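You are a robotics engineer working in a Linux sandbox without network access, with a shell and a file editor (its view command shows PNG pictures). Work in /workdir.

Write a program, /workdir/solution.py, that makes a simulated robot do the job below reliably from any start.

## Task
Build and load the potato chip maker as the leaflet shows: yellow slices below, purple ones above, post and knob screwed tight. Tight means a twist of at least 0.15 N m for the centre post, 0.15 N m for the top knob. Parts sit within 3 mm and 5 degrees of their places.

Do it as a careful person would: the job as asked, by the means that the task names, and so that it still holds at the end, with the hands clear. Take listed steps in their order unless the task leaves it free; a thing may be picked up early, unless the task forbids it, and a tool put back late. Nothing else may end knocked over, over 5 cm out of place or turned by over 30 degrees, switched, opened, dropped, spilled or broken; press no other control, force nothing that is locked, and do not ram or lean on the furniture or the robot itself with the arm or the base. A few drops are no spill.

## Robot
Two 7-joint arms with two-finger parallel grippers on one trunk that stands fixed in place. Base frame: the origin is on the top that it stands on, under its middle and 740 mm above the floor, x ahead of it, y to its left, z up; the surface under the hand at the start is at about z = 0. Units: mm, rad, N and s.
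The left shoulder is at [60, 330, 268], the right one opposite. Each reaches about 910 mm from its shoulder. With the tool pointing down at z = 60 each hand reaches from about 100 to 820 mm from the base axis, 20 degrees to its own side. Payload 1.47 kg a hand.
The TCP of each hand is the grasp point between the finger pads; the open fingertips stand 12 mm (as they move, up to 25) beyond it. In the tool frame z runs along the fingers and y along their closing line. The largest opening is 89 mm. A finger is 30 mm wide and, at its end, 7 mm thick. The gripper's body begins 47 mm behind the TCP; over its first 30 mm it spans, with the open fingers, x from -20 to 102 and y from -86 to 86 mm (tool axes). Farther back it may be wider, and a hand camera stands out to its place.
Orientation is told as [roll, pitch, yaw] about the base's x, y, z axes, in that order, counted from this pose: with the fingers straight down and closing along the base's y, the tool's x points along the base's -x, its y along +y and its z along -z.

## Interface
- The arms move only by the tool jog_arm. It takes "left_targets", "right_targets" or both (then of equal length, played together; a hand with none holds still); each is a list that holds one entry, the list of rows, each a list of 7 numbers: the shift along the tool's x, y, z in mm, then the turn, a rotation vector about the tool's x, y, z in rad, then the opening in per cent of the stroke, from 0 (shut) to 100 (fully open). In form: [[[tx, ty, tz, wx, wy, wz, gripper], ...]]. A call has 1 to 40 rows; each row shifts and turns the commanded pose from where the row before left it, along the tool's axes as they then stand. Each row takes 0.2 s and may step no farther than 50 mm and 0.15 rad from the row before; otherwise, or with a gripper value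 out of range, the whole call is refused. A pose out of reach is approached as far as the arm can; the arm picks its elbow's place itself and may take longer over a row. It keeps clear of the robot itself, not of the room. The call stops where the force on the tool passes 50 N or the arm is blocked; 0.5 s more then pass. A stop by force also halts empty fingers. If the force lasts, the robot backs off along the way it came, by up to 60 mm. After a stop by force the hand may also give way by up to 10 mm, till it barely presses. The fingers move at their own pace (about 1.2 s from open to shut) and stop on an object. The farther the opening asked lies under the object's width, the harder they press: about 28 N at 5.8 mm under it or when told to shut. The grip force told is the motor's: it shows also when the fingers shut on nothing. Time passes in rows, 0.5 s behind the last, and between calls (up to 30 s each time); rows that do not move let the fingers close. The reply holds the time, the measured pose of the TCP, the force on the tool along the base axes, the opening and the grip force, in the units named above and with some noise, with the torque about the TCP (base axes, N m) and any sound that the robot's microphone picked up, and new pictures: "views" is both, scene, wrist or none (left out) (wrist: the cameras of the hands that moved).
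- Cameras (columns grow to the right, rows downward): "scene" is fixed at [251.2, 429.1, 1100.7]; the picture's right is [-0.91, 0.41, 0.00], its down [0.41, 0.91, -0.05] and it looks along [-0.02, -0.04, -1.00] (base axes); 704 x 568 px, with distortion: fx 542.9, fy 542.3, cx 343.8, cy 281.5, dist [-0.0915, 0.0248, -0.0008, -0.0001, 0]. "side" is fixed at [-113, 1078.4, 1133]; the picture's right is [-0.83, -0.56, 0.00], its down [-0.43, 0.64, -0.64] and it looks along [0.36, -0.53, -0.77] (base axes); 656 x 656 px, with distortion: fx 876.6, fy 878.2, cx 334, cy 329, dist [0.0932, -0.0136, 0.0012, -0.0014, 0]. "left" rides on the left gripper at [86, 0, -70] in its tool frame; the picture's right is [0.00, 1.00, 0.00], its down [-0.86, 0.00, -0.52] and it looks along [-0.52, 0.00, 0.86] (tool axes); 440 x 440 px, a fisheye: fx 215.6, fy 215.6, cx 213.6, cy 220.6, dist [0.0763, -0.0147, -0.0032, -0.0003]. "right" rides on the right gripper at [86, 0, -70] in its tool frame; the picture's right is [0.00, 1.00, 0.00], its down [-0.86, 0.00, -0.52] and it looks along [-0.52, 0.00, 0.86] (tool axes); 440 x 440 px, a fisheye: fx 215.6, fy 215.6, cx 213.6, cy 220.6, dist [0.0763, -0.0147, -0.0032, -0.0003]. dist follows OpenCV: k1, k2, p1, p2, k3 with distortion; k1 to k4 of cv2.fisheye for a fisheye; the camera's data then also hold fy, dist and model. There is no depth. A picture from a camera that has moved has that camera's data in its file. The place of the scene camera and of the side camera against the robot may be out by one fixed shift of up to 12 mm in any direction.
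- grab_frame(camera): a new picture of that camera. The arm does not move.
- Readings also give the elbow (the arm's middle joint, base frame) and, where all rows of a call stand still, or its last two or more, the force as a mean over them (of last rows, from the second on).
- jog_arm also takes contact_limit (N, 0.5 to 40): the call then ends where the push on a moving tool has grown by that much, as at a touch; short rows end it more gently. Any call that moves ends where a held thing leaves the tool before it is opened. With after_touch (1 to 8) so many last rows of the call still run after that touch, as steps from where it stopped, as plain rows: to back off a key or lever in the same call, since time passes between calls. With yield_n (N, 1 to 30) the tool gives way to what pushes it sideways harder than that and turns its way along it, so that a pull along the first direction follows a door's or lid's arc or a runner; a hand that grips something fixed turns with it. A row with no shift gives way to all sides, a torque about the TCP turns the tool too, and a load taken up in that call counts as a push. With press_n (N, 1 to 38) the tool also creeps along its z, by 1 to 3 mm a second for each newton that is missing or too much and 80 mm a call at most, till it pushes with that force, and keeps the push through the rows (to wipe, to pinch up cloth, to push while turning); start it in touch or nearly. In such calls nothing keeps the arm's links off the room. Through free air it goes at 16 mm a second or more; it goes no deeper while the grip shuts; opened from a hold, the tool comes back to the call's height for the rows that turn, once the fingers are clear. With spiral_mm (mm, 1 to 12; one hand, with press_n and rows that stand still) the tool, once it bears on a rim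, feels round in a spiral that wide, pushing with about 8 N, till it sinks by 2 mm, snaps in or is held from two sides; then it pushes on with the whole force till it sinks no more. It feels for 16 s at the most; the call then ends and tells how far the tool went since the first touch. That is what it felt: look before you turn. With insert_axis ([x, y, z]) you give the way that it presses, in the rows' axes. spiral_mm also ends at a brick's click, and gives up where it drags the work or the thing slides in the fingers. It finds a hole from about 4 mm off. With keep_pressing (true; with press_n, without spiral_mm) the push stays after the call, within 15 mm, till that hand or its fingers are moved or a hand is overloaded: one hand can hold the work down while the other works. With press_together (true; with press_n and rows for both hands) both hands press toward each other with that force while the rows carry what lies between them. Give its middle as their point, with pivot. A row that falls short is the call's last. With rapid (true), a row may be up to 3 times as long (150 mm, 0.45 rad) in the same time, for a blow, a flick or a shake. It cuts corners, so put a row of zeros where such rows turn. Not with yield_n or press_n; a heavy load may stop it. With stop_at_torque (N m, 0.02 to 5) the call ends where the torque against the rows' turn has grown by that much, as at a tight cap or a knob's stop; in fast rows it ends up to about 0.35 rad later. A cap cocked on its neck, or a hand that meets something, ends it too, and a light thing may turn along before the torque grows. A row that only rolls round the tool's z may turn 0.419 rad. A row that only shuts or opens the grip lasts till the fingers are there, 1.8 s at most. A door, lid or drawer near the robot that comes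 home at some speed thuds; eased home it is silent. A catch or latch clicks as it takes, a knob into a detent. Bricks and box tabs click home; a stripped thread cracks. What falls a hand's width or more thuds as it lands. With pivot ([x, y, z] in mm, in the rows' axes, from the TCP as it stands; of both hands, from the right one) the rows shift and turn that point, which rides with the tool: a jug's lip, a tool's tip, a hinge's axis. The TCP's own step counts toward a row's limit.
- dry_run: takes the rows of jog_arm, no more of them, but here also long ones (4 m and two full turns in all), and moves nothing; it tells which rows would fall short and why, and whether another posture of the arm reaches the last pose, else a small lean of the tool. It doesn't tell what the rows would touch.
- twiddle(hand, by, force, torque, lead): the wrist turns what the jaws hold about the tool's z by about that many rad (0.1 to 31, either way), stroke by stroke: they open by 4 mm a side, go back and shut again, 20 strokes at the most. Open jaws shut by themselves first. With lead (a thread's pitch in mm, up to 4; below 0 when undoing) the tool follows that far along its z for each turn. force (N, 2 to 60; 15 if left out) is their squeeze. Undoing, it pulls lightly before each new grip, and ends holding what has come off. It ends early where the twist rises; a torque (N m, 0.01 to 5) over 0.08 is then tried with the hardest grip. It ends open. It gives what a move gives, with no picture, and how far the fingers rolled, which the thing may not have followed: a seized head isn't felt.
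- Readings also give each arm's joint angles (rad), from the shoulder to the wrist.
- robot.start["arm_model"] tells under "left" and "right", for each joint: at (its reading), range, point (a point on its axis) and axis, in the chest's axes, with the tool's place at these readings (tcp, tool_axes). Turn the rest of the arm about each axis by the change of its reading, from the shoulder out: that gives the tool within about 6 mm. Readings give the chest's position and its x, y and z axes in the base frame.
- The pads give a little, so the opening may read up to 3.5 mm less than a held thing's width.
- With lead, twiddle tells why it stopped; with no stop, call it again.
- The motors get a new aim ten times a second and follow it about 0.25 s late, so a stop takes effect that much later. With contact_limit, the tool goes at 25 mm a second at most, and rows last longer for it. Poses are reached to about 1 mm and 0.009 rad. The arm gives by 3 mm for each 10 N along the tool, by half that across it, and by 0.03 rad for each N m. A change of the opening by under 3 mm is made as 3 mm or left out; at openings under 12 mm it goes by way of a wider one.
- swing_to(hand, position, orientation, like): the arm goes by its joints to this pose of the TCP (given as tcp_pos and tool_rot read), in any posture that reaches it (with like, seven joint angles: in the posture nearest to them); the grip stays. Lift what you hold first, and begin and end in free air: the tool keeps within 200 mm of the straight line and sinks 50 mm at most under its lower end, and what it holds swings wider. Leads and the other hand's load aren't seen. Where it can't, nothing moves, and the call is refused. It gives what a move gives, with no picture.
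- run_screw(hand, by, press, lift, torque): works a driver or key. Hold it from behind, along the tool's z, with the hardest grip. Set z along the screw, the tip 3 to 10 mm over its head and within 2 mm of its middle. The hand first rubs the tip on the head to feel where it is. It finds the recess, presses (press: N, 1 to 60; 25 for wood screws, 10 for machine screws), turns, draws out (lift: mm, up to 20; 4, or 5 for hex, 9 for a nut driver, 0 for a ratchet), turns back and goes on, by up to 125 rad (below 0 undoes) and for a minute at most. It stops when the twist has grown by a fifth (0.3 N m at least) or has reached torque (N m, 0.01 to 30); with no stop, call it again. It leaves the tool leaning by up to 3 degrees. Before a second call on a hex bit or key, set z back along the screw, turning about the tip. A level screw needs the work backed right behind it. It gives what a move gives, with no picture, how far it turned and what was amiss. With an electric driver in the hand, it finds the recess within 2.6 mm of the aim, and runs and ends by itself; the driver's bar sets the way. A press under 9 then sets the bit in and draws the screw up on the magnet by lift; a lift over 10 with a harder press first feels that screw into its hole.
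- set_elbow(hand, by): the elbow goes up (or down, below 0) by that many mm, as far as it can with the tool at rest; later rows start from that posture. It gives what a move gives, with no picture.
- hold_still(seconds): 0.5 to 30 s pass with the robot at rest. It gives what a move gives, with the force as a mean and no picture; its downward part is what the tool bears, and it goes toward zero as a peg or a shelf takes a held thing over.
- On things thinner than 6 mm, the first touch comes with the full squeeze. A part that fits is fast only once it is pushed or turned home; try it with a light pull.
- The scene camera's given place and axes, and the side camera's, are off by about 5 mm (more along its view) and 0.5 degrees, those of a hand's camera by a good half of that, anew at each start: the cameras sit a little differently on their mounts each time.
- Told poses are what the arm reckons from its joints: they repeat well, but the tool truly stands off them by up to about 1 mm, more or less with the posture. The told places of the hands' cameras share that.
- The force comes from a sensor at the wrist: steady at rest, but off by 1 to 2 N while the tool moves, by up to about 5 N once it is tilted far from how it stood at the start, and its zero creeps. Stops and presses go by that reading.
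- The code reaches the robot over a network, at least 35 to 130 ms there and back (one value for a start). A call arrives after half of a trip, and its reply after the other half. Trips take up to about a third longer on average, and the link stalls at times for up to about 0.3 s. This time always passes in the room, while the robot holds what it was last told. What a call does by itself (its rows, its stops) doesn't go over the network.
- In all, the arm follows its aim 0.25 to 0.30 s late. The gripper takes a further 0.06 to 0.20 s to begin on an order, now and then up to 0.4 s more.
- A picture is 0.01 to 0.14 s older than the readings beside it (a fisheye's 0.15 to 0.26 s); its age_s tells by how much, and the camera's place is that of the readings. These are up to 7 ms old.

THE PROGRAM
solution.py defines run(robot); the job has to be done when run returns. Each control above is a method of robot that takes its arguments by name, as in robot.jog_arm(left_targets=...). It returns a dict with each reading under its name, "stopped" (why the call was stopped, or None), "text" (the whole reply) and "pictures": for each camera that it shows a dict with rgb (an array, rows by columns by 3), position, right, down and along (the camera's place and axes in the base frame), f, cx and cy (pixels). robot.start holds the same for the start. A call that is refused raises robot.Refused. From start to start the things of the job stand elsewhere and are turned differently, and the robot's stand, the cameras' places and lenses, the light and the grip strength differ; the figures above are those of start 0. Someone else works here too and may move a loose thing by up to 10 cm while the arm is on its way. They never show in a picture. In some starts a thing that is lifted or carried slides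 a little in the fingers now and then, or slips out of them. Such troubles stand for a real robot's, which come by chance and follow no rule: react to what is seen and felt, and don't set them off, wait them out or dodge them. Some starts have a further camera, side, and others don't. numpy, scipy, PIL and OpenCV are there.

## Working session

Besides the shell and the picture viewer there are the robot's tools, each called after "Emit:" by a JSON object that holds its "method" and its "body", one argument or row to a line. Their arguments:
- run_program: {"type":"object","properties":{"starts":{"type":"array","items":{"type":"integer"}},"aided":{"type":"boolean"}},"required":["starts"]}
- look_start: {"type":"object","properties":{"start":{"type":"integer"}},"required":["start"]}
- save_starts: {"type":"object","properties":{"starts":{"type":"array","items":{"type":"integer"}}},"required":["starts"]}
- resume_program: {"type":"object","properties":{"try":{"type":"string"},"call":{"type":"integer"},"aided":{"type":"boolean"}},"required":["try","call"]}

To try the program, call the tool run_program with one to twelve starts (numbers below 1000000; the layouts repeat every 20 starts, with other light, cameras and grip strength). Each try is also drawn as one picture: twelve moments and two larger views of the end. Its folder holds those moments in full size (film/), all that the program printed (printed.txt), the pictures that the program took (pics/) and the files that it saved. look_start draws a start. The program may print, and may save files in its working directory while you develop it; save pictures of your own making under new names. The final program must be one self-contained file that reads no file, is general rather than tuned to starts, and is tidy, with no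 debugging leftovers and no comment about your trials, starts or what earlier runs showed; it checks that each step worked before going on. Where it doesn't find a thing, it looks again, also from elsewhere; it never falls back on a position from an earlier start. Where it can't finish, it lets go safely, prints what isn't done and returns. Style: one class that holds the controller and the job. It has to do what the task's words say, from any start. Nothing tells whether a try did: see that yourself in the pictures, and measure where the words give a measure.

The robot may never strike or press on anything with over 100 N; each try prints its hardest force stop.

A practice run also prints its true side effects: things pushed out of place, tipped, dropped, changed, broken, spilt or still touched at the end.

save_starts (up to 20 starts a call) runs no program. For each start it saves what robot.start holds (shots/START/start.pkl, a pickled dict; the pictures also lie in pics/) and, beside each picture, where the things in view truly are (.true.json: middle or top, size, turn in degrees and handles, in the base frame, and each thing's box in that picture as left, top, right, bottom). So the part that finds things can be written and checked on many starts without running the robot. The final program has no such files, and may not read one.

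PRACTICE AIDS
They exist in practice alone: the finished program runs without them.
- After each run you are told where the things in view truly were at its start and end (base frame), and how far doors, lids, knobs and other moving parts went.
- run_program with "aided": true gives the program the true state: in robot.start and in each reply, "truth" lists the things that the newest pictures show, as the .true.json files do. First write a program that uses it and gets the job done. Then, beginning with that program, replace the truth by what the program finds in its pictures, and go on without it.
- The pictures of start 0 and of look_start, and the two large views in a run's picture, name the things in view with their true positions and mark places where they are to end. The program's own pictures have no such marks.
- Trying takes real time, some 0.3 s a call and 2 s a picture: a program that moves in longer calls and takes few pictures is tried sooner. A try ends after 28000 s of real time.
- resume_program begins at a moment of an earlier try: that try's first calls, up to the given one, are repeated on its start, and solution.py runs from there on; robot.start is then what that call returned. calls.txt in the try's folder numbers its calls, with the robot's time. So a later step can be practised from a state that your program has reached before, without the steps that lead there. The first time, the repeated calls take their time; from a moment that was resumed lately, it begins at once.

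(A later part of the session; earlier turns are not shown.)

Emit:
{"method": "run_program", "body": {
  "starts": [970,971,972,973,974,975,976,977,978,979]
}}

```text
start 970: the program ran to its end; ended at 890 s after 544 calls; force stops 0; side effects: none; picture: runs/124_start970/film.png
truly, at the start (base frame, mm): drip dish middle [288.0, 358.0, 21.0], turned 31.0 degrees; slotted ring middle [177.0, -52.0, 13.0], turned -92.0 degrees; yellow potato slice middle [165.0, 613.0, 28.0], turned -89.0 degrees; yellow potato slice middle [209.0, 614.0, 28.0], turned -89.0 degrees; yellow potato slice middle [253.0, 615.0, 28.0], turned -89.0 degrees; yellow potato slice middle [297.0, 615.0, 28.0], turned -89.0 degrees; yellow potato slice middle [341.0, 616.0, 28.0], turned -89.0 degrees; yellow potato slice middle [385.0, 617.0, 28.0], turned -89.0 degrees; slotted ring middle [331.0, 32.0, 13.0], turned -92.0 degrees; purple potato slice middle [164.0, 693.0, 28.0], turned -89.0 degrees; purple potato slice middle [208.0, 694.0, 28.0], turned -89.0 degrees; purple potato slice middle [252.0, 695.0, 28.0], turned -89.0 degrees; purple potato slice middle [296.0, 695.0, 28.0], turned -89.0 degrees; purple potato slice middle [340.0, 696.0, 28.0], turned -89.0 degrees; purple potato slice middle [384.0, 697.0, 28.0], turned -89.0 degrees; centre post middle [340.0, -99.0, 49.0], turned 88.0 degrees
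truly, at the end (base frame, mm): drip dish middle [288.0, 358.0, 21.0], turned 32.0 degrees; slotted ring middle [288.0, 358.0, 19.0], turned -83.0 degrees; yellow potato slice middle [327.0, 389.0, 35.0], turned -142.0 degrees; yellow potato slice middle [335.0, 339.0, 35.0], turned 158.0 degrees; yellow potato slice middle [281.0, 407.0, 35.0], turned -82.0 degrees; yellow potato slice middle [295.0, 308.0, 35.0], turned 97.0 degrees; yellow potato slice middle [243.0, 376.0, 35.0], turned 157.0 degrees; yellow potato slice middle [250.0, 329.0, 35.0], turned -142.0 degrees; slotted ring middle [288.0, 358.0, 95.0], turned -21.0 degrees; purple potato slice middle [336.0, 339.0, 111.0], turned 159.0 degrees; purple potato slice middle [328.0, 390.0, 111.0], turned -141.0 degrees; purple potato slice middle [296.0, 307.0, 111.0], turned 99.0 degrees; purple potato slice middle [281.0, 408.0, 111.0], turned -81.0 degrees; purple potato slice middle [250.0, 327.0, 111.0], turned -141.0 degrees; purple potato slice middle [242.0, 376.0, 111.0], turned 159.0 degrees; centre post middle [288.0, 358.0, 72.0], turned 137.0 degrees
The post is tight at 0.34 N m.
The knob is tight at 0.31 N m.

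start 971: the program ran to its end; ended at 948 s after 571 calls; force stops 0; side effects: none; picture: runs/124_start971/film.png
truly, at the start (base frame, mm): drip dish middle [340.0, 137.0, 21.0], turned 78.0 degrees; slotted ring middle [234.0, -412.0, 13.0], turned -87.0 degrees; yellow potato slice middle [226.0, 325.0, 28.0], turned -88.0 degrees; yellow potato slice middle [270.0, 326.0, 28.0], turned -88.0 degrees; yellow potato slice middle [313.0, 328.0, 28.0], turned -88.0 degrees; yellow potato slice middle [357.0, 329.0, 28.0], turned -88.0 degrees; yellow potato slice middle [401.0, 331.0, 28.0], turned -88.0 degrees; yellow potato slice middle [445.0, 332.0, 28.0], turned -88.0 degrees; slotted ring middle [380.0, -316.0, 13.0], turned -87.0 degrees; purple potato slice middle [223.0, 405.0, 28.0], turned -88.0 degrees; purple potato slice middle [267.0, 406.0, 28.0], turned -88.0 degrees; purple potato slice middle [311.0, 407.0, 28.0], turned -88.0 degrees; purple potato slice middle [355.0, 409.0, 28.0], turned -88.0 degrees; purple potato slice middle [399.0, 410.0, 28.0], turned -88.0 degrees; purple potato slice middle [443.0, 412.0, 28.0], turned -88.0 degrees; centre post middle [401.0, -445.0, 49.0], turned 93.0 degrees
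truly, at the end (base frame, mm): drip dish middle [340.0, 137.0, 21.0], turned 78.0 degrees; slotted ring middle [341.0, 138.0, 19.0], turned -4.0 degrees; yellow potato slice middle [392.0, 135.0, 35.0], turned 175.0 degrees; yellow potato slice middle [363.0, 92.0, 35.0], turned -64.0 degrees; yellow potato slice middle [314.0, 98.0, 35.0], turned -124.0 degrees; yellow potato slice middle [368.0, 178.0, 35.0], turned 55.0 degrees; yellow potato slice middle [290.0, 142.0, 35.0], turned -4.0 degrees; yellow potato slice middle [319.0, 184.0, 35.0], turned -64.0 degrees; slotted ring middle [339.0, 137.0, 95.0], turned -65.0 degrees; purple potato slice middle [387.0, 133.0, 111.0], turned 175.0 degrees; purple potato slice middle [361.0, 92.0, 111.0], turned 116.0 degrees; purple potato slice middle [368.0, 179.0, 111.0], turned -125.0 degrees; purple potato slice middle [311.0, 95.0, 111.0], turned 55.0 degrees; purple potato slice middle [291.0, 141.0, 111.0], turned 175.0 degrees; purple potato slice middle [319.0, 181.0, 111.0], turned 116.0 degrees; top knob middle [340.0, 137.0, 118.0], turned 139.0 degrees
The post is tight at 0.28 N m.
The knob is tight at 0.29 N m.

start 972: the program ran to its end; ended at 939 s after 580 calls; force stops 0; side effects: none; picture: runs/124_start972/film.png
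truly, at the start (base frame, mm): drip dish middle [328.0, 284.0, 21.0], turned 170.0 degrees; slotted ring middle [267.0, -201.0, 13.0], turned -97.0 degrees; yellow potato slice middle [232.0, 568.0, 28.0], turned -96.0 degrees; yellow potato slice middle [276.0, 563.0, 28.0], turned -96.0 degrees; yellow potato slice middle [320.0, 559.0, 28.0], turned -96.0 degrees; yellow potato slice middle [364.0, 554.0, 28.0], turned -96.0 degrees; yellow potato slice middle [408.0, 550.0, 28.0], turned -96.0 degrees; yellow potato slice middle [451.0, 546.0, 28.0], turned -96.0 degrees; slotted ring middle [426.0, -129.0, 13.0], turned -97.0 degrees; purple potato slice middle [240.0, 647.0, 28.0], turned -96.0 degrees; purple potato slice middle [284.0, 643.0, 28.0], turned -96.0 degrees; purple potato slice middle [328.0, 638.0, 28.0], turned -96.0 degrees; purple potato slice middle [372.0, 634.0, 28.0], turned -96.0 degrees; purple potato slice middle [416.0, 630.0, 28.0], turned -96.0 degrees; purple potato slice middle [459.0, 625.0, 28.0], turned -96.0 degrees; centre post middle [426.0, -260.0, 49.0], turned 83.0 degrees
truly, at the end (base frame, mm): drip dish middle [327.0, 284.0, 21.0], turned 170.0 degrees; slotted ring middle [328.0, 284.0, 95.0], turned -38.0 degrees; yellow potato slice middle [367.0, 253.0, 35.0], turned 142.0 degrees; yellow potato slice middle [374.0, 303.0, 35.0], turned -159.0 degrees; yellow potato slice middle [320.0, 235.0, 35.0], turned 82.0 degrees; yellow potato slice middle [334.0, 334.0, 35.0], turned -99.0 degrees; yellow potato slice middle [281.0, 267.0, 35.0], turned -158.0 degrees; yellow potato slice middle [289.0, 316.0, 35.0], turned 141.0 degrees; slotted ring middle [327.0, 284.0, 19.0], turned -39.0 degrees; purple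 potato slice middle [369.0, 253.0, 111.0], turned 143.0 degrees; purple potato slice middle [375.0, 303.0, 111.0], turned -158.0 degrees; purple potato slice middle [322.0, 234.0, 111.0], turned 82.0 degrees; purple potato slice middle [335.0, 335.0, 111.0], turned -97.0 degrees; purple potato slice middle [283.0, 265.0, 111.0], turned -157.0 degrees; purple potato slice middle [290.0, 314.0, 111.0], turned 143.0 degrees; centre post middle [327.0, 284.0, 72.0], turned 134.0 degrees
Setback: the yellow slice slipped out of the fingers.
The post is tight at 0.32 N m.
The knob is tight at 0.29 N m.
Setback: the purple slice slipped out of the fingers.

start 973: the program ran to its end; ended at 991 s after 613 calls; force stops 0; side effects: none; picture: runs/124_start973/film.png
truly, at the start (base frame, mm): drip dish middle [332.0, 117.0, 21.0], turned -17.0 degrees; slotted ring middle [226.0, -305.0, 13.0], turned -91.0 degrees; yellow potato slice middle [230.0, 372.0, 28.0], turned -75.0 degrees; yellow potato slice middle [273.0, 384.0, 28.0], turned -75.0 degrees; yellow potato slice middle [315.0, 395.0, 28.0], turned -75.0 degrees; yellow potato slice middle [358.0, 406.0, 28.0], turned -75.0 degrees; yellow potato slice middle [400.0, 418.0, 28.0], turned -75.0 degrees; yellow potato slice middle [443.0, 429.0, 28.0], turned -75.0 degrees; slotted ring middle [378.0, -218.0, 13.0], turned -91.0 degrees; purple potato slice middle [210.0, 450.0, 28.0], turned -75.0 degrees; purple potato slice middle [252.0, 461.0, 28.0], turned -75.0 degrees; purple potato slice middle [295.0, 472.0, 28.0], turned -75.0 degrees; purple potato slice middle [337.0, 484.0, 28.0], turned -75.0 degrees; purple potato slice middle [380.0, 495.0, 28.0], turned -75.0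 degrees; purple potato slice middle [422.0, 506.0, 28.0], turned -75.0 degrees; centre post middle [390.0, -348.0, 49.0], turned 89.0 degrees
truly, at the end (base frame, mm): drip dish middle [331.0, 116.0, 21.0], turned -18.0 degrees; slotted ring middle [331.0, 116.0, 19.0], turned -68.0 degrees; yellow potato slice middle [350.0, 69.0, 35.0], turned 112.0 degrees; yellow potato slice middle [382.0, 107.0, 35.0], turned -9.0 degrees; yellow potato slice middle [302.0, 78.0, 35.0], turned -128.0 degrees; yellow potato slice middle [361.0, 154.0, 35.0], turned 52.0 degrees; yellow potato slice middle [281.0, 123.0, 35.0], turned -9.0 degrees; yellow potato slice middle [313.0, 164.0, 35.0], turned -68.0 degrees; slotted ring middle [331.0, 117.0, 95.0], turned -68.0 degrees; purple potato slice middle [349.0, 72.0, 111.0], turned 112.0 degrees; purple potato slice middle [381.0, 110.0, 111.0], turned 172.0 degrees; purple potato slice middle [300.0, 76.0, 111.0], turned 52.0 degrees; purple potato slice middle [362.0, 157.0, 111.0], turned -127.0 degrees; purple potato slice middle [282.0, 124.0, 111.0], turned 172.0 degrees; purple potato slice middle [312.0, 162.0, 111.0], turned 112.0 degrees; centre post middle [331.0, 116.0, 72.0], turned 138.0 degrees
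The post is tight at 0.39 N m.
Setback: the upper ring has turned on its stud.
The knob is tight at 0.32 N m.

start 974: the program ran to its end; ended at 966 s after 576 calls; force stops 0; side effects: none; picture: runs/124_start974/film.png
truly, at the start (base frame, mm): drip dish middle [328.0, 3.0, 21.0], turned -93.0 degrees; slotted ring middle [236.0, -413.0, 13.0], turned -90.0 degrees; yellow potato slice middle [240.0, 294.0, 28.0], turned -85.0 degrees; yellow potato slice middle [284.0, 298.0, 28.0], turned -85.0 degrees; yellow potato slice middle [328.0, 302.0, 28.0], turned -85.0 degrees; yellow potato slice middle [372.0, 306.0, 28.0], turned -85.0 degrees; yellow potato slice middle [416.0, 310.0, 28.0], turned -85.0 degrees; yellow potato slice middle [459.0, 314.0, 28.0], turned -85.0 degrees; slotted ring middle [385.0, -322.0, 13.0], turned -90.0 degrees; purple potato slice middle [233.0, 374.0, 28.0], turned -85.0 degrees; purple potato slice middle [277.0, 378.0, 28.0], turned -85.0 degrees; purple potato slice middle [321.0, 382.0, 28.0], turned -85.0 degrees; purple potato slice middle [365.0, 386.0, 28.0], turned -85.0 degrees; purple potato slice middle [408.0, 390.0, 28.0], turned -85.0 degrees; purple potato slice middle [452.0, 394.0, 28.0], turned -85.0 degrees; centre post middle [401.0, -452.0, 49.0], turned 90.0 degrees
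truly, at the end (base frame, mm): drip dish middle [328.0, 2.0, 21.0], turned -93.0 degrees; slotted ring middle [328.0, 3.0, 19.0], turned -20.0 degrees; yellow potato slice middle [377.0, -14.0, 35.0], turned -21.0 degrees; yellow potato slice middle [337.0, -46.0, 35.0], turned -80.0 degrees; yellow potato slice middle [367.0, 35.0, 35.0], turned 39.0 degrees; yellow potato slice middle [291.0, -29.0, 35.0], turned -140.0 degrees; yellow potato slice middle [281.0, 21.0, 35.0], turned -20.0 degrees; yellow potato slice middle [320.0, 52.0, 35.0], turned -80.0 degrees; slotted ring middle [328.0, 3.0, 95.0], turned -18.0 degrees; purple potato slice middle [338.0, -45.0, 111.0], turned -78.0 degrees; purple potato slice middle [377.0, -13.0, 111.0], turned 161.0 degrees; purple potato slice middle [290.0, -31.0, 111.0], turned 42.0 degrees; purple potato slice middle [366.0, 37.0, 111.0], turned -139.0 degrees; purple potato slice middle [282.0, 19.0, 111.0], turned 162.0 degrees; purple potato slice middle [318.0, 52.0, 111.0], turned 101.0 degrees; top knob middle [328.0, 2.0, 118.0], turned 108.0 degrees
The post is tight at 0.40 N m.
The knob is tight at 0.33 N m.
Setback: the purple slice slipped out of the fingers.

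start 975: the program ran to its end; ended at 1042 s after 652 calls; force stops 0; side effects: none; picture: runs/124_start975/film.png
truly, at the start (base frame, mm): drip dish middle [348.0, 321.0, 21.0], turned -76.0 degrees; slotted ring middle [248.0, -60.0, 13.0], turned -92.0 degrees; yellow potato slice middle [235.0, 613.0, 28.0], turned -97.0 degrees; yellow potato slice middle [278.0, 607.0, 28.0], turned -97.0 degrees; yellow potato slice middle [322.0, 602.0, 28.0], turned -97.0 degrees; yellow potato slice middle [366.0, 597.0, 28.0], turned -97.0 degrees; yellow potato slice middle [409.0, 592.0, 28.0], turned -97.0 degrees; yellow potato slice middle [453.0, 587.0, 28.0], turned -97.0 degrees; slotted ring middle [402.0, 25.0, 13.0], turned -92.0 degrees; purple potato slice middle [244.0, 692.0, 28.0], turned -97.0 degrees; purple potato slice middle [288.0, 687.0, 28.0], turned -97.0 degrees; purple potato slice middle [331.0, 682.0, 28.0], turned -97.0 degrees; purple potato slice middle [375.0, 676.0, 28.0], turned -97.0 degrees; purple potato slice middle [419.0, 671.0, 28.0], turned -97.0 degrees; purple potato slice middle [462.0, 666.0, 28.0], turned -97.0 degrees; centre post middle [412.0, -106.0, 49.0], turned 88.0 degrees
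truly, at the end (base frame, mm): drip dish middle [345.0, 322.0, 21.0], turned -76.0 degrees; slotted ring middle [344.0, 322.0, 19.0], turned -31.0 degrees; yellow potato slice middle [387.0, 296.0, 35.0], turned 148.0 degrees; yellow potato slice middle [387.0, 348.0, 35.0], turned -153.0 degrees; yellow potato slice middle [343.0, 270.0, 35.0], turned 89.0 degrees; yellow potato slice middle [348.0, 370.0, 35.0], turned -90.0 degrees; yellow potato slice middle [302.0, 298.0, 35.0], turned -152.0 degrees; yellow potato slice middle [300.0, 349.0, 35.0], turned 149.0 degrees; slotted ring middle [345.0, 322.0, 95.0], turned -31.0 degrees; purple potato slice middle [389.0, 347.0, 111.0], turned -151.0 degrees; purple potato slice middle [389.0, 296.0, 111.0], turned 149.0 degrees; purple potato slice middle [344.0, 273.0, 111.0], turned 88.0 degrees; purple potato slice middle [346.0, 373.0, 111.0], turned -91.0 degrees; purple potato slice middle [302.0, 348.0, 111.0], turned 149.0 degrees; purple potato slice middle [302.0, 299.0, 111.0], turned -151.0 degrees; centre post middle [345.0, 322.0, 72.0], turned 137.0 degrees
Setback: the yellow slice slipped out of the fingers.
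Setback: the yellow slice slipped out of the fingers.
The post is tight at 0.33 N m.
Setback: the knob slipped out of the fingers.
The knob is tight at 0.35 N m.
Setback: the purple slice slipped out of the fingers.

start 976: the program ran to its end; ended at 921 s after 573 calls; force stops 0; side effects: none; picture: runs/124_start976/film.png
truly, at the start (base frame, mm): drip dish middle [286.0, 307.0, 21.0], turned -11.0 degrees; slotted ring middle [167.0, -130.0, 13.0], turned -88.0 degrees; yellow potato slice middle [179.0, 522.0, 28.0], turned -81.0 degrees; yellow potato slice middle [222.0, 529.0, 28.0], turned -81.0 degrees; yellow potato slice middle [266.0, 536.0, 28.0], turned -81.0 degrees; yellow potato slice middle [309.0, 543.0, 28.0], turned -81.0 degrees; yellow potato slice middle [353.0, 550.0, 28.0], turned -81.0 degrees; yellow potato slice middle [396.0, 557.0, 28.0], turned -81.0 degrees; slotted ring middle [315.0, -36.0, 13.0], turned -88.0 degrees; purple potato slice middle [166.0, 601.0, 28.0], turned -81.0 degrees; purple potato slice middle [210.0, 608.0, 28.0], turned -81.0 degrees; purple potato slice middle [253.0, 615.0, 28.0], turned -81.0 degrees; purple potato slice middle [297.0, 622.0, 28.0], turned -81.0 degrees; purple potato slice middle [340.0, 629.0, 28.0], turned -81.0 degrees; purple potato slice middle [383.0, 636.0, 28.0], turned -81.0 degrees; centre post middle [334.0, -165.0, 49.0], turned 92.0 degrees
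truly, at the end (base frame, mm): drip dish middle [285.0, 308.0, 21.0], turned -11.0 degrees; slotted ring middle [286.0, 308.0, 95.0], turned -90.0 degrees; yellow potato slice middle [330.0, 283.0, 35.0], turned 149.0 degrees; yellow potato slice middle [331.0, 334.0, 35.0], turned -151.0 degrees; yellow potato slice middle [286.0, 257.0, 35.0], turned 90.0 degrees; yellow potato slice middle [286.0, 359.0, 35.0], turned -91.0 degrees; yellow potato slice middle [241.0, 282.0, 35.0], turned -150.0 degrees; yellow potato slice middle [241.0, 334.0, 35.0], turned 150.0 degrees; slotted ring middle [286.0, 308.0, 19.0], turned -30.0 degrees; purple potato slice middle [331.0, 283.0, 111.0], turned 150.0 degrees; purple potato slice middle [330.0, 333.0, 111.0], turned -151.0 degrees; purple potato slice middle [286.0, 257.0, 111.0], turned 90.0 degrees; purple potato slice middle [285.0, 359.0, 111.0], turned -90.0 degrees; purple potato slice middle [243.0, 284.0, 111.0], turned -150.0 degrees; purple potato slice middle [244.0, 333.0, 111.0], turned 150.0 degrees; top knob middle [285.0, 308.0, 118.0], turned 137.0 degrees
Setback: the yellow slice slipped out of the fingers.
The post is tight at 0.37 N m.
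The knob is tight at 0.33 N m.

start 977: the program ran to its end; ended at 911 s after 556 calls; force stops 0; side effects: none; picture: runs/124_start977/film.png
truly, at the start (base frame, mm): drip dish middle [362.0, -145.0, 21.0], turned -93.0 degrees; slotted ring middle [225.0, -593.0, 13.0], turned -83.0 degrees; yellow potato slice middle [232.0, 170.0, 28.0], turned -99.0 degrees; yellow potato slice middle [276.0, 163.0, 28.0], turned -99.0 degrees; yellow potato slice middle [319.0, 156.0, 28.0], turned -99.0 degrees; yellow potato slice middle [363.0, 149.0, 28.0], turned -99.0 degrees; yellow potato slice middle [406.0, 142.0, 28.0], turned -99.0 degrees; yellow potato slice middle [450.0, 135.0, 28.0], turned -99.0 degrees; slotted ring middle [363.0, -486.0, 13.0], turned -83.0 degrees; purple potato slice middle [245.0, 249.0, 28.0], turned -99.0 degrees; purple potato slice middle [289.0, 242.0, 28.0], turned -99.0 degrees; purple potato slice middle [332.0, 235.0, 28.0], turned -99.0 degrees; purple potato slice middle [375.0, 228.0, 28.0], turned -99.0 degrees; purple potato slice middle [419.0, 221.0, 28.0], turned -99.0 degrees; purple potato slice middle [462.0, 214.0, 28.0], turned -99.0 degrees; centre post middle [393.0, -613.0, 49.0], turned 97.0 degrees
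truly, at the end (base frame, mm): drip dish middle [361.0, -145.0, 21.0], turned -93.0 degrees; slotted ring middle [362.0, -146.0, 19.0], turned -26.0 degrees; yellow potato slice middle [366.0, -195.0, 35.0], turned -86.0 degrees; yellow potato slice middle [406.0, -167.0, 35.0], turned -26.0 degrees; yellow potato slice middle [320.0, -174.0, 35.0], turned 33.0 degrees; yellow potato slice middle [403.0, -119.0, 35.0], turned 33.0 degrees; yellow potato slice middle [317.0, -123.0, 35.0], turned -26.0 degrees; yellow potato slice middle [359.0, -96.0, 35.0], turned -86.0 degrees; slotted ring middle [362.0, -146.0, 95.0], turned -26.0 degrees; purple potato slice middle [365.0, -198.0, 111.0], turned -85.0 degrees; purple potato slice middle [406.0, -168.0, 111.0], turned -26.0 degrees; purple potato slice middle [319.0, -174.0, 111.0], turned 34.0 degrees; purple potato slice middle [402.0, -119.0, 111.0], turned 34.0 degrees; purple potato slice middle [315.0, -123.0, 111.0], turned -26.0 degrees; purple potato slice middle [358.0, -94.0, 111.0], turned -86.0 degrees; top knob middle [361.0, -145.0, 118.0], turned 144.0 degrees
The post is tight at 0.28 N m.
The knob is tight at 0.35 N m.

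start 978: the program ran to its end; ended at 949 s after 578 calls; force stops 0; side effects: none; picture: runs/124_start978/film.png
truly, at the start (base frame, mm): drip dish middle [343.0, 99.0, 21.0], turned 169.0 degrees; slotted ring middle [255.0, -406.0, 13.0], turned -92.0 degrees; yellow potato slice middle [244.0, 330.0, 28.0], turned -86.0 degrees; yellow potato slice middle [288.0, 333.0, 28.0], turned -86.0 degrees; yellow potato slice middle [332.0, 337.0, 28.0], turned -86.0 degrees; yellow potato slice middle [376.0, 340.0, 28.0], turned -86.0 degrees; yellow potato slice middle [419.0, 343.0, 28.0], turned -86.0 degrees; yellow potato slice middle [463.0, 347.0, 28.0], turned -86.0 degrees; slotted ring middle [407.0, -321.0, 13.0], turned -92.0 degrees; purple potato slice middle [238.0, 410.0, 28.0], turned -86.0 degrees; purple potato slice middle [282.0, 413.0, 28.0], turned -86.0 degrees; purple potato slice middle [326.0, 416.0, 28.0], turned -86.0 degrees; purple potato slice middle [370.0, 420.0, 28.0], turned -86.0 degrees; purple potato slice middle [413.0, 423.0, 28.0], turned -86.0 degrees; purple potato slice middle [457.0, 426.0, 28.0], turned -86.0 degrees; centre post middle [418.0, -451.0, 49.0], turned 88.0 degrees
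truly, at the end (base frame, mm): drip dish middle [342.0, 98.0, 21.0], turned 169.0 degrees; slotted ring middle [343.0, 98.0, 19.0], turned -9.0 degrees; yellow potato slice middle [362.0, 50.0, 35.0], turned 111.0 degrees; yellow potato slice middle [391.0, 91.0, 35.0], turned -9.0 degrees; yellow potato slice middle [374.0, 136.0, 35.0], turned 51.0 degrees; yellow potato slice middle [313.0, 60.0, 35.0], turned -129.0 degrees; yellow potato slice middle [325.0, 145.0, 35.0], turned -69.0 degrees; yellow potato slice middle [295.0, 105.0, 35.0], turned -9.0 degrees; slotted ring middle [343.0, 98.0, 95.0], turned -13.0 degrees; purple potato slice middle [390.0, 87.0, 111.0], turned 167.0 degrees; purple potato slice middle [358.0, 49.0, 111.0], turned 107.0 degrees; purple potato slice middle [378.0, 135.0, 111.0], turned -133.0 degrees; purple potato slice middle [308.0, 60.0, 111.0], turned 47.0 degrees; purple potato slice middle [329.0, 144.0, 111.0], turned 107.0 degrees; purple potato slice middle [296.0, 108.0, 111.0], turned 166.0 degrees; centre post middle [342.0, 98.0, 72.0], turned 168.0 degrees
The post is tight at 0.31 N m.
The knob is tight at 0.36 N m.

start 979: the program ran to its end; ended at 873 s after 521 calls; force stops 0; side effects: none; picture: runs/124_start979/film.png
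truly, at the start (base frame, mm): drip dish middle [324.0, 249.0, 21.0], turned 168.0 degrees; slotted ring middle [233.0, -208.0, 13.0], turned -94.0 degrees; yellow potato slice middle [232.0, 548.0, 28.0], turned -84.0 degrees; yellow potato slice middle [275.0, 553.0, 28.0], turned -84.0 degrees; yellow potato slice middle [319.0, 557.0, 28.0], turned -84.0 degrees; yellow potato slice middle [363.0, 562.0, 28.0], turned -84.0 degrees; yellow potato slice middle [407.0, 566.0, 28.0], turned -84.0 degrees; yellow potato slice middle [450.0, 571.0, 28.0], turned -84.0 degrees; slotted ring middle [390.0, -129.0, 13.0], turned -94.0 degrees; purple potato slice middle [223.0, 628.0, 28.0], turned -84.0 degrees; purple potato slice middle [267.0, 632.0, 28.0], turned -84.0 degrees; purple potato slice middle [311.0, 637.0, 28.0], turned -84.0 degrees; purple potato slice middle [355.0, 641.0, 28.0], turned -84.0 degrees; purple potato slice middle [399.0, 646.0, 28.0], turned -84.0 degrees; purple potato slice middle [442.0, 650.0, 28.0], turned -84.0 degrees; centre post middle [395.0, -260.0, 49.0], turned 86.0 degrees
truly, at the end (base frame, mm): drip dish middle [324.0, 249.0, 21.0], turned 168.0 degrees; slotted ring middle [324.0, 249.0, 95.0], turned -47.0 degrees; yellow potato slice middle [358.0, 213.0, 35.0], turned 136.0 degrees; yellow potato slice middle [373.0, 262.0, 35.0], turned -165.0 degrees; yellow potato slice middle [310.0, 200.0, 35.0], turned 75.0 degrees; yellow potato slice middle [336.0, 298.0, 35.0], turned -105.0 degrees; yellow potato slice middle [276.0, 236.0, 35.0], turned -165.0 degrees; yellow potato slice middle [290.0, 283.0, 35.0], turned 135.0 degrees; slotted ring middle [323.0, 249.0, 19.0], turned -45.0 degrees; purple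 potato slice middle [374.0, 261.0, 111.0], turned -167.0 degrees; purple potato slice middle [359.0, 212.0, 111.0], turned 134.0 degrees; purple potato slice middle [339.0, 298.0, 111.0], turned -107.0 degrees; purple potato slice middle [309.0, 200.0, 111.0], turned 73.0 degrees; purple potato slice middle [291.0, 285.0, 111.0], turned 133.0 degrees; purple potato slice middle [277.0, 239.0, 111.0], turned -167.0 degrees; centre post middle [324.0, 249.0, 72.0], turned 106.0 degrees
The post is tight at 0.38 N m.
The knob is tight at 0.30 N m.
```

```bash
cd /workdir && cat dev/meas.py && ls runs/124_start970
```

```text
import numpy as np,sys
w=lambda a,p:(a+p/2)%p-p/2
for line in sys.stdin:
    if not line.strip(): continue
    s,*parts=line.split('|'); out=[]; yaws=[]
    for part in parts:
        v=np.array(part.split(),float); ring=v[:3]; sl=v[3:].reshape(-1,2); yaws.append(ring[2])
        a=np.radians(ring[2]+60*np.arange(6)); u=np.c_[np.cos(a),np.sin(a)]; d=sl[:,None]-(ring[:2]+50*u)
        k=np.linalg.norm(d,axis=2).argmin(1); o=d[np.arange(6),k]; t=u[k,0]*o[:,1]-u[k,1]*o[:,0]
        out.append(f"slots {len(set(k))} off {np.linalg.norm(o,axis=1).max():.1f} tang "+' '.join(f'{x:+.1f}' for x in t))
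    print(s,' | '.join(out),'| skew',w(yaws[1]-yaws[0],60))
calls.txt
film
film.png
pics
printed.txt
solution.py
```

```bash
cd /workdir && python3 dev/meas.py <<'E'
970|288 358 -83 327 389 335 339 281 407 295 308 243 376 250 329|288 358 -21 336 339 328 390 296 307 281 408 250 327 242 376
971|341 138 -4 392 135 363 92 314 98 368 178 290 142 319 184|339 137 -65 387 133 361 92 368 179 311 95 291 141 319 181
972|327 284 -39 367 253 374 303 320 235 334 334 281 267 289 316|328 284 -38 369 253 375 303 322 234 335 335 283 265 290 314
973|331 116 -68 350 69 382 107 302 78 361 154 281 123 313 164|331 117 -68 349 72 381 110 300 76 362 157 282 124 312 162
974|328 3 -20 377 -14 337 -46 367 35 291 -29 281 21 320 52|328 3 -18 338 -45 377 -13 290 -31 366 37 282 19 318 52
975|344 322 -31 387 296 387 348 343 270 348 370 302 298 300 349|345 322 -31 389 347 389 296 344 273 346 373 302 348 302 299
976|286 308 -30 330 283 331 334 286 257 286 359 241 282 241 334|286 308 -90 331 283 330 333 286 257 285 359 243 284 244 333
977|362 -146 -26 366 -195 406 -167 320 -174 403 -119 317 -123 359 -96|362 -146 -26 365 -198 406 -168 319 -174 402 -119 315 -123 358 -94
978|343 98 -9 362 50 391 91 374 136 313 60 325 145 295 105|343 98 -13 390 87 358 49 378 135 308 60 329 144 296 108
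979|323 249 -45 358 213 373 262 310 200 336 298 276 236 290 283|324 249 -47 374 261 359 212 339 298 309 200 291 285 277 239
E
```

```text
970 slots 6 off 2.2 tang +1.3 +0.9 +1.0 +0.9 +1.0 +0.3 | slots 6 off 1.7 tang -0.5 -0.3 -0.1 -0.9 +0.2 -0.3 | skew 2.0
971 slots 6 off 1.7 tang +0.6 -0.4 -0.0 -0.0 -0.4 -0.4 | slots 6 off 1.8 tang +0.2 +0.9 +0.3 +1.2 +0.2 -0.5 | skew -1.0
972 slots 6 off 1.2 tang +1.1 +0.9 +0.8 +0.9 -0.6 -1.0 | slots 6 off 1.6 tang +0.8 +0.0 +1.0 +0.2 +0.8 -0.2 | skew 1.0
973 slots 6 off 2.5 tang +0.0 -1.8 +0.5 -0.2 +0.0 -1.3 | slots 6 off 1.6 tang -0.2 +0.0 +0.8 +0.2 -0.1 +0.8 | skew 0.0
974 slots 6 off 2.0 tang +0.8 +0.4 -0.6 +0.7 -0.8 -0.6 | slots 6 off 1.6 tang -0.2 -0.1 -0.2 -0.2 -1.0 -0.4 | skew 2.0
975 slots 6 off 3.7 tang -0.1 +1.9 -0.1 -3.2 +0.6 -0.5 | slots 6 off 1.4 tang +0.5 +0.4 -0.1 -0.1 -0.1 -0.7 | skew 0.0
976 slots 6 off 2.0 tang +0.3 +0.0 +0.0 +0.0 +0.0 -0.0 | slots 6 off 1.7 tang +0.8 -0.3 -0.0 +1.0 -0.7 -0.7 | skew 0.0
977 slots 6 off 1.3 tang +0.6 +0.4 -0.3 -0.5 -0.9 -0.5 | slots 6 off 2.3 tang -0.6 -0.5 -0.8 +0.0 -0.1 +0.4 | skew 0.0
978 slots 6 off 1.7 tang +0.5 +0.6 -0.2 +0.6 -0.0 +0.6 | slots 6 off 2.1 tang -0.1 +0.0 -0.4 +0.3 -0.1 +0.8 | skew -4.0
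979 slots 6 off 2.7 tang -0.7 -0.4 +0.1 +0.1 +0.4 -0.7 | slots 6 off 2.1 tang +0.4 +0.4 -0.0 -0.0 -0.4 -0.8 | skew -2.0
```

View /workdir/runs/124_start975/film.png

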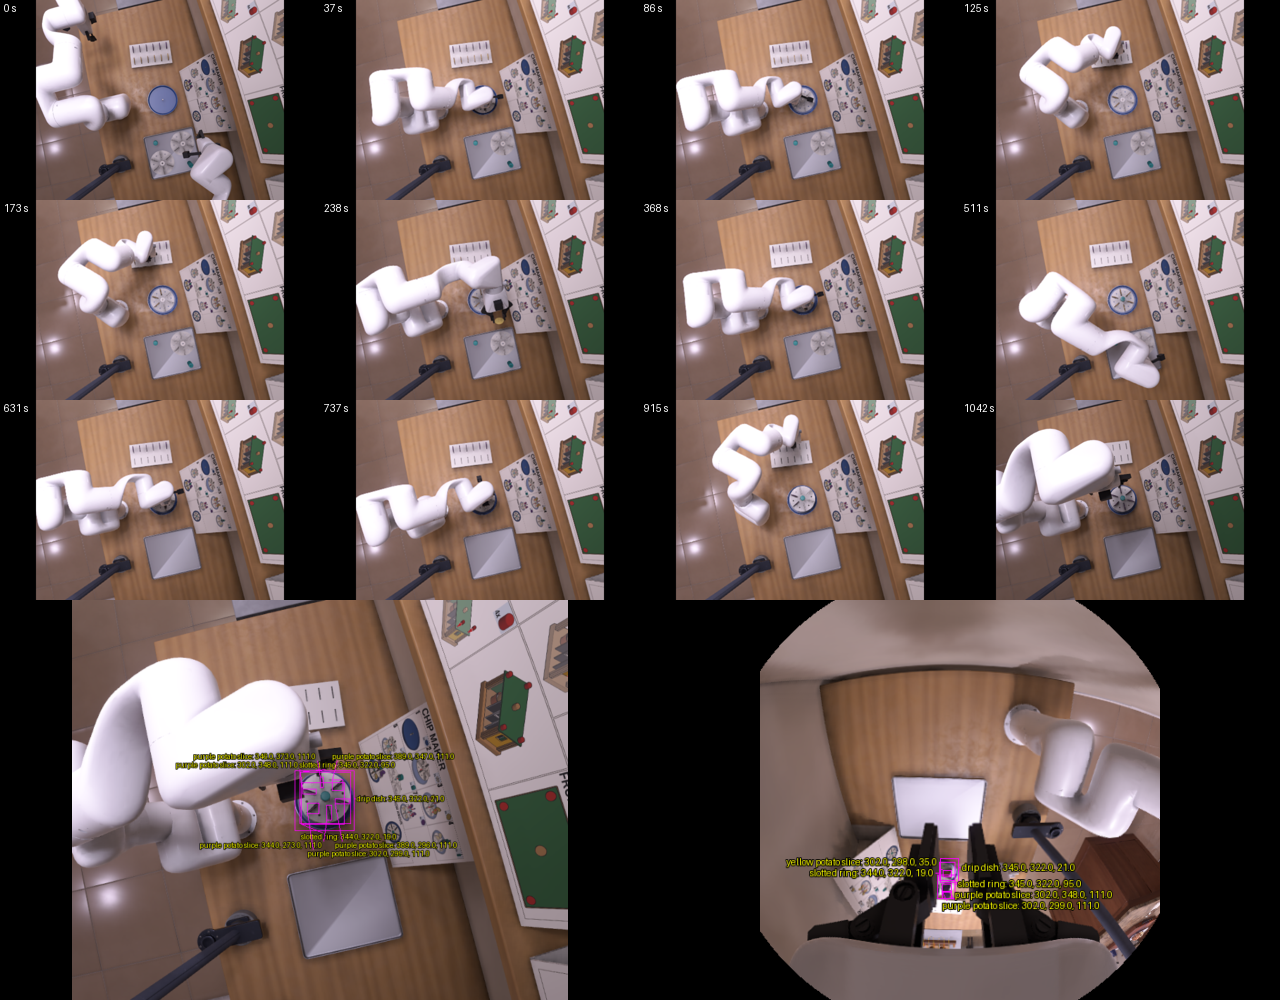

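```bash
cd /workdir && grep -n "^class \|    def \|^def " solution.py | sed -n 20,200p | awk -F: '{printf "%s:%s; ", $1, $2}' | sed 's/    def //g; s/def //g' | cut -c1-6000
```

```text
128:righted(tool); 136:tip_length(width); 141:joint_angles(model, chest, poses); 168:told_pose(picture); 173:make_view(picture, pose); 198:project(view, points); 213:sample(image, pixels); 219:in_sight(view, points); 223:tinted(view, tint); 228:paint(view, mask, points, value); 235:hide_hand(view, tool, width); 249:level_map(view, centre, half, step); 260:circle(centre, radius, count); 265:line(start, end, count); 270:cylinder(radius, low, high); 274:sheet(half_x, half_y, z); 280:swollen(body, by); 284:silhouette(body, eye, spacing=1.5); 301:facing(curve, eye); 307:part_of(curve, keep, tint=None); 317:placed(outline, pose); 323:finger_outline(_eye); 333:dish_outline(eye, covers=()); 343:slit_outline(eye, top); 349:spokes_outline(eye, filled=(), colour=None); 359:ring_outline(eye, filled=(), colour=None, hub=True); 366:rack_outline(eye, stock=()); 381:solid_outline(kind); 384:outline(eye); 395:slotted_outline(colour); 397:outline(eye); 406:nearest_edges(view, pixels, normals, tint, reach); 426:match_edges(view, outline, pose, reach); 441:fit(views, outline, pose, spread, reaches=(6, 4, 2.5, 2)); 450:moved(by); 453:misses(by); 473:fit_fingers(view, tool); 485:best(fits); 489:best_first(fits, seen, match); 496:peaks(score, points, count, apart); 506:circle_votes(view, image, centre, half, step, radius, soft); 522:find_dish(view, outline, near, half); 529:slot_bearing(view, foot); 540:find_rings(views, near, half, tilt=0.0); 556:fit_ring(view, pose, spread, hub=True, **slices); 567:find_standing(view, kind, near, half); 581:overlap(view, mask, body); 589:find_fallen(views, kind, near, half);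 618:bore_shown(view, foot); 626:right_way_round(views, kind, pose); 634:find_rack(view, near, half); 653:held_middle(view, tool, middle, colour); 666:slices_in(view, rack); 680:slice_lean(view, slot, colour); 722:grasps(kind, pose, leans=None); 733:fallen_grasps(kind, pose); 735:posed(across, free); 766:blocks_top(kind, hold); 772:in_the_way(tool, opening, points); 781:class ChipMaker; 784:__init__(self, robot); 804:tries(self); 810:tool(self, hand); 814:width(self, hand); 817:twist(self, hand); 820:jog(self, hand, steps, views="none", **options); 830:steps(self, hand, pose, stride); 837:move(self, hand, pose, stride=45.0); 844:settle(self, hand, pose); 853:feel(self, hand, pose, force, stride=4.0); 858:lower(self, hand, pose, force, stride); 867:rise(self, hand, by); 870:set_fingers(self, hand, opening); 874:postures(self, hand, poses); 877:swing(self, hand, goal); 898:travel(self, hand, goal); 908:park(self, hand); 916:unpark(self, hand); 922:go(self, hand, goal); 928:elbow_room(self, hand, postures); 936:strain(self, hand, poses); 938:    clearance(points, arm); 950:easiest(self, poses, hands=HANDS, extra=lambda hand; 960:picture(self, hand); 964:calibrate(self, hand); 975:look(self, hand); 981:overlook(self, point, ahead, hands=HANDS); 989:outline(self, kind); 996:detect(self, view, kind, near, half); 1008:doubtful(self, pose); 1012:search(self, kind); 1037:place(self, kind); 1042:confirm(self, views, kind); 1060:on_axis(self, height, yaw=0.0); 1064:slot(self, tier, k); 1067:skew(self); 1071:see_ring(self, view); 1082:survey_ring(self, tier); 1090:survey_rack(self); 1101:holds(self, hand, width); 1106:check_hold(self, seen=True); 1112:take_hold(self, hand, kind, pose, width); 1121:grab(self, hand, kind, pose, grasp); 1130:let_go(self); 1135:carrying(self, pose); 1139:inspect_hold(self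, view); 1161:take(self, kind, goal); 1163:    arrival(hand); 1185:take_slice(self, colour); 1204:put_back(self); 1216:standing(self); 1224:clutter(self); 1234:rests(self, kind, pose); 1242:find_stray(self, kind, first_sight=True); 1273:slide_clear(self, colour, middle); 1275:    ground(way); 1278:    level(way); 1303:pick_up(self, kind, pose, views); 1305:    cost(thing, tool, width); 1313:    detours(one); 1351:touch_down(self, hand, kind, tool); 1359:pinch_rim(self, hand, colour, pose, tool); 1376:set_aside(self, hand); 1389:reaches_thread(self, hand, kind); 1392:hand_over(self); 1420:fetch(self, kind, goal); 1442:hover(self, height, yaws); 1456:touch_tip(self, tip, yaws); 1470:slip_on(self, tier, yaws, depth); 1486:put_ring(self, tier); 1497:slot_grasps(self, tier, k); 1500:reach_slot(self, hand, tier, k); 1508:put_slice(self, tier); 1528:straighten(self, tier, k); 1540:load(self, tier); 1563:survey_full(self, tier); 1569:see_on_thread(self, hand, kind); 1583:straddle(self, hand, kind, yaw); 1585:    grasp(foot, turn); 1600:run_down(self, hand, kind); 1608:tighten(self, hand, kind, zero); 1619:screw_on(self, kind); 1652:back_off(self); 1665:attempt(self, step, *arguments); 1680:plan(self); 1691:run(self); 1707:run(robot); 
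```

```bash
cd /workdir && sed -n '/^class /,$p' solution.py | sed -n 1,20p; wc -l dev/p3_job.py; ls dev | tr '\n' ' '
```

```text
class ChipMaker:
    """The controller of both arms, and the job. A step that does not work raises RuntimeError."""

    def __init__(self, robot):
        self.robot = robot
        self.state = robot.start
        self.opening = {hand: STROKE for hand in HANDS}
        self.mount = {}                 # each hand camera's pose on its tool
        self.barred = {hand: [] for hand in HANDS}  # the postures that a swing did not get to
        self.parked = set()
        self.held = None
        self.known = {}                 # the poses of the things that were seen
        self.lost = {}                  # where things went missing
        self.sought = []                # where a hand has gone for a part without seeing it close up
        self.clearings = []             # the free places, where parts have been taken away
        self.spent = []                 # the grasps that have not got hold of a fallen thing
        self.stock = {}                 # the colours in the rack's slots
        self.rings = []                 # how the rings on the dish are turned
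        self.filled = [set(), set()]    # the filled slots of the lower and the upper ring
        self.gaps = {}                  # how far the post and the knob have still to go on their threads
1052 dev/p3_job.py
_bare.py _curve.py _e.py _h.py _h2.py _h3.py _h4.py _h5.py _h6.py _k.py _k2.py _m.py _r22.py _r714.py _r816.py _res.py _rigid.py _skew.py _tilt.py ba.pkl ba.py base.py cam.py drag.py e1.py e2.py e3.py e4.py e70.py e71.py e72.py e73.py ed1.py ed2.py ed3.py ed4.py ed5.py ed6.py ed7.py ed8.py ed9.py ends.py ends_data.txt ends_v6.png ev.sh final.py final_v1.py final_v2.py final_v3.py final_v4.py final_v5.py final_v6.py final_v7.py final_v8.py final_v9.py fing.py h_doubt.py h_drop.py h_end.py h_line.py h_pinch.py h_rim.py h_swing.py h_tip.py inh.py lat.py lib.py m900.py m910.py meas.py mk.sh p1_head.py p2_v1.bak p2_v2.bak p2_v4.bak p2_v7.bak p2_v8.bak p2_vis.py p3_job.py p3_lineup.bak p3_lineup2.bak p3_v1.bak p3_v10.bak p3_v11.bak p3_v12.bak p3_v2.bak p3_v3.bak p3_v4.bak p3_v5.bak p3_v6.bak p3_v7.bak p3_v8.bak p3_v9.bak p4_dev.py probe.py probe2.py probe3.py probe4.py probe5.py res.py s507.png sheet.py sl.py stray.py strokes.py sw.py t1.py t10.py t11.py t12.py t13.py t14.py t2.py t20.py t21.py t22.py t23.py t24.py t25.py t26.py t27.py t3.py t30.py t31.py t32.py t33.py t4.py t40.py t41.py t42.py t5.py t6.py t7.py t714.py t8.py t816.py t9.py tw.py w1.py x1.py x2.py x3.py x4.py x_tip.py x_tip2.py x_tip3.py x_tip4.py x_tip5.py x_tip6.py 
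```

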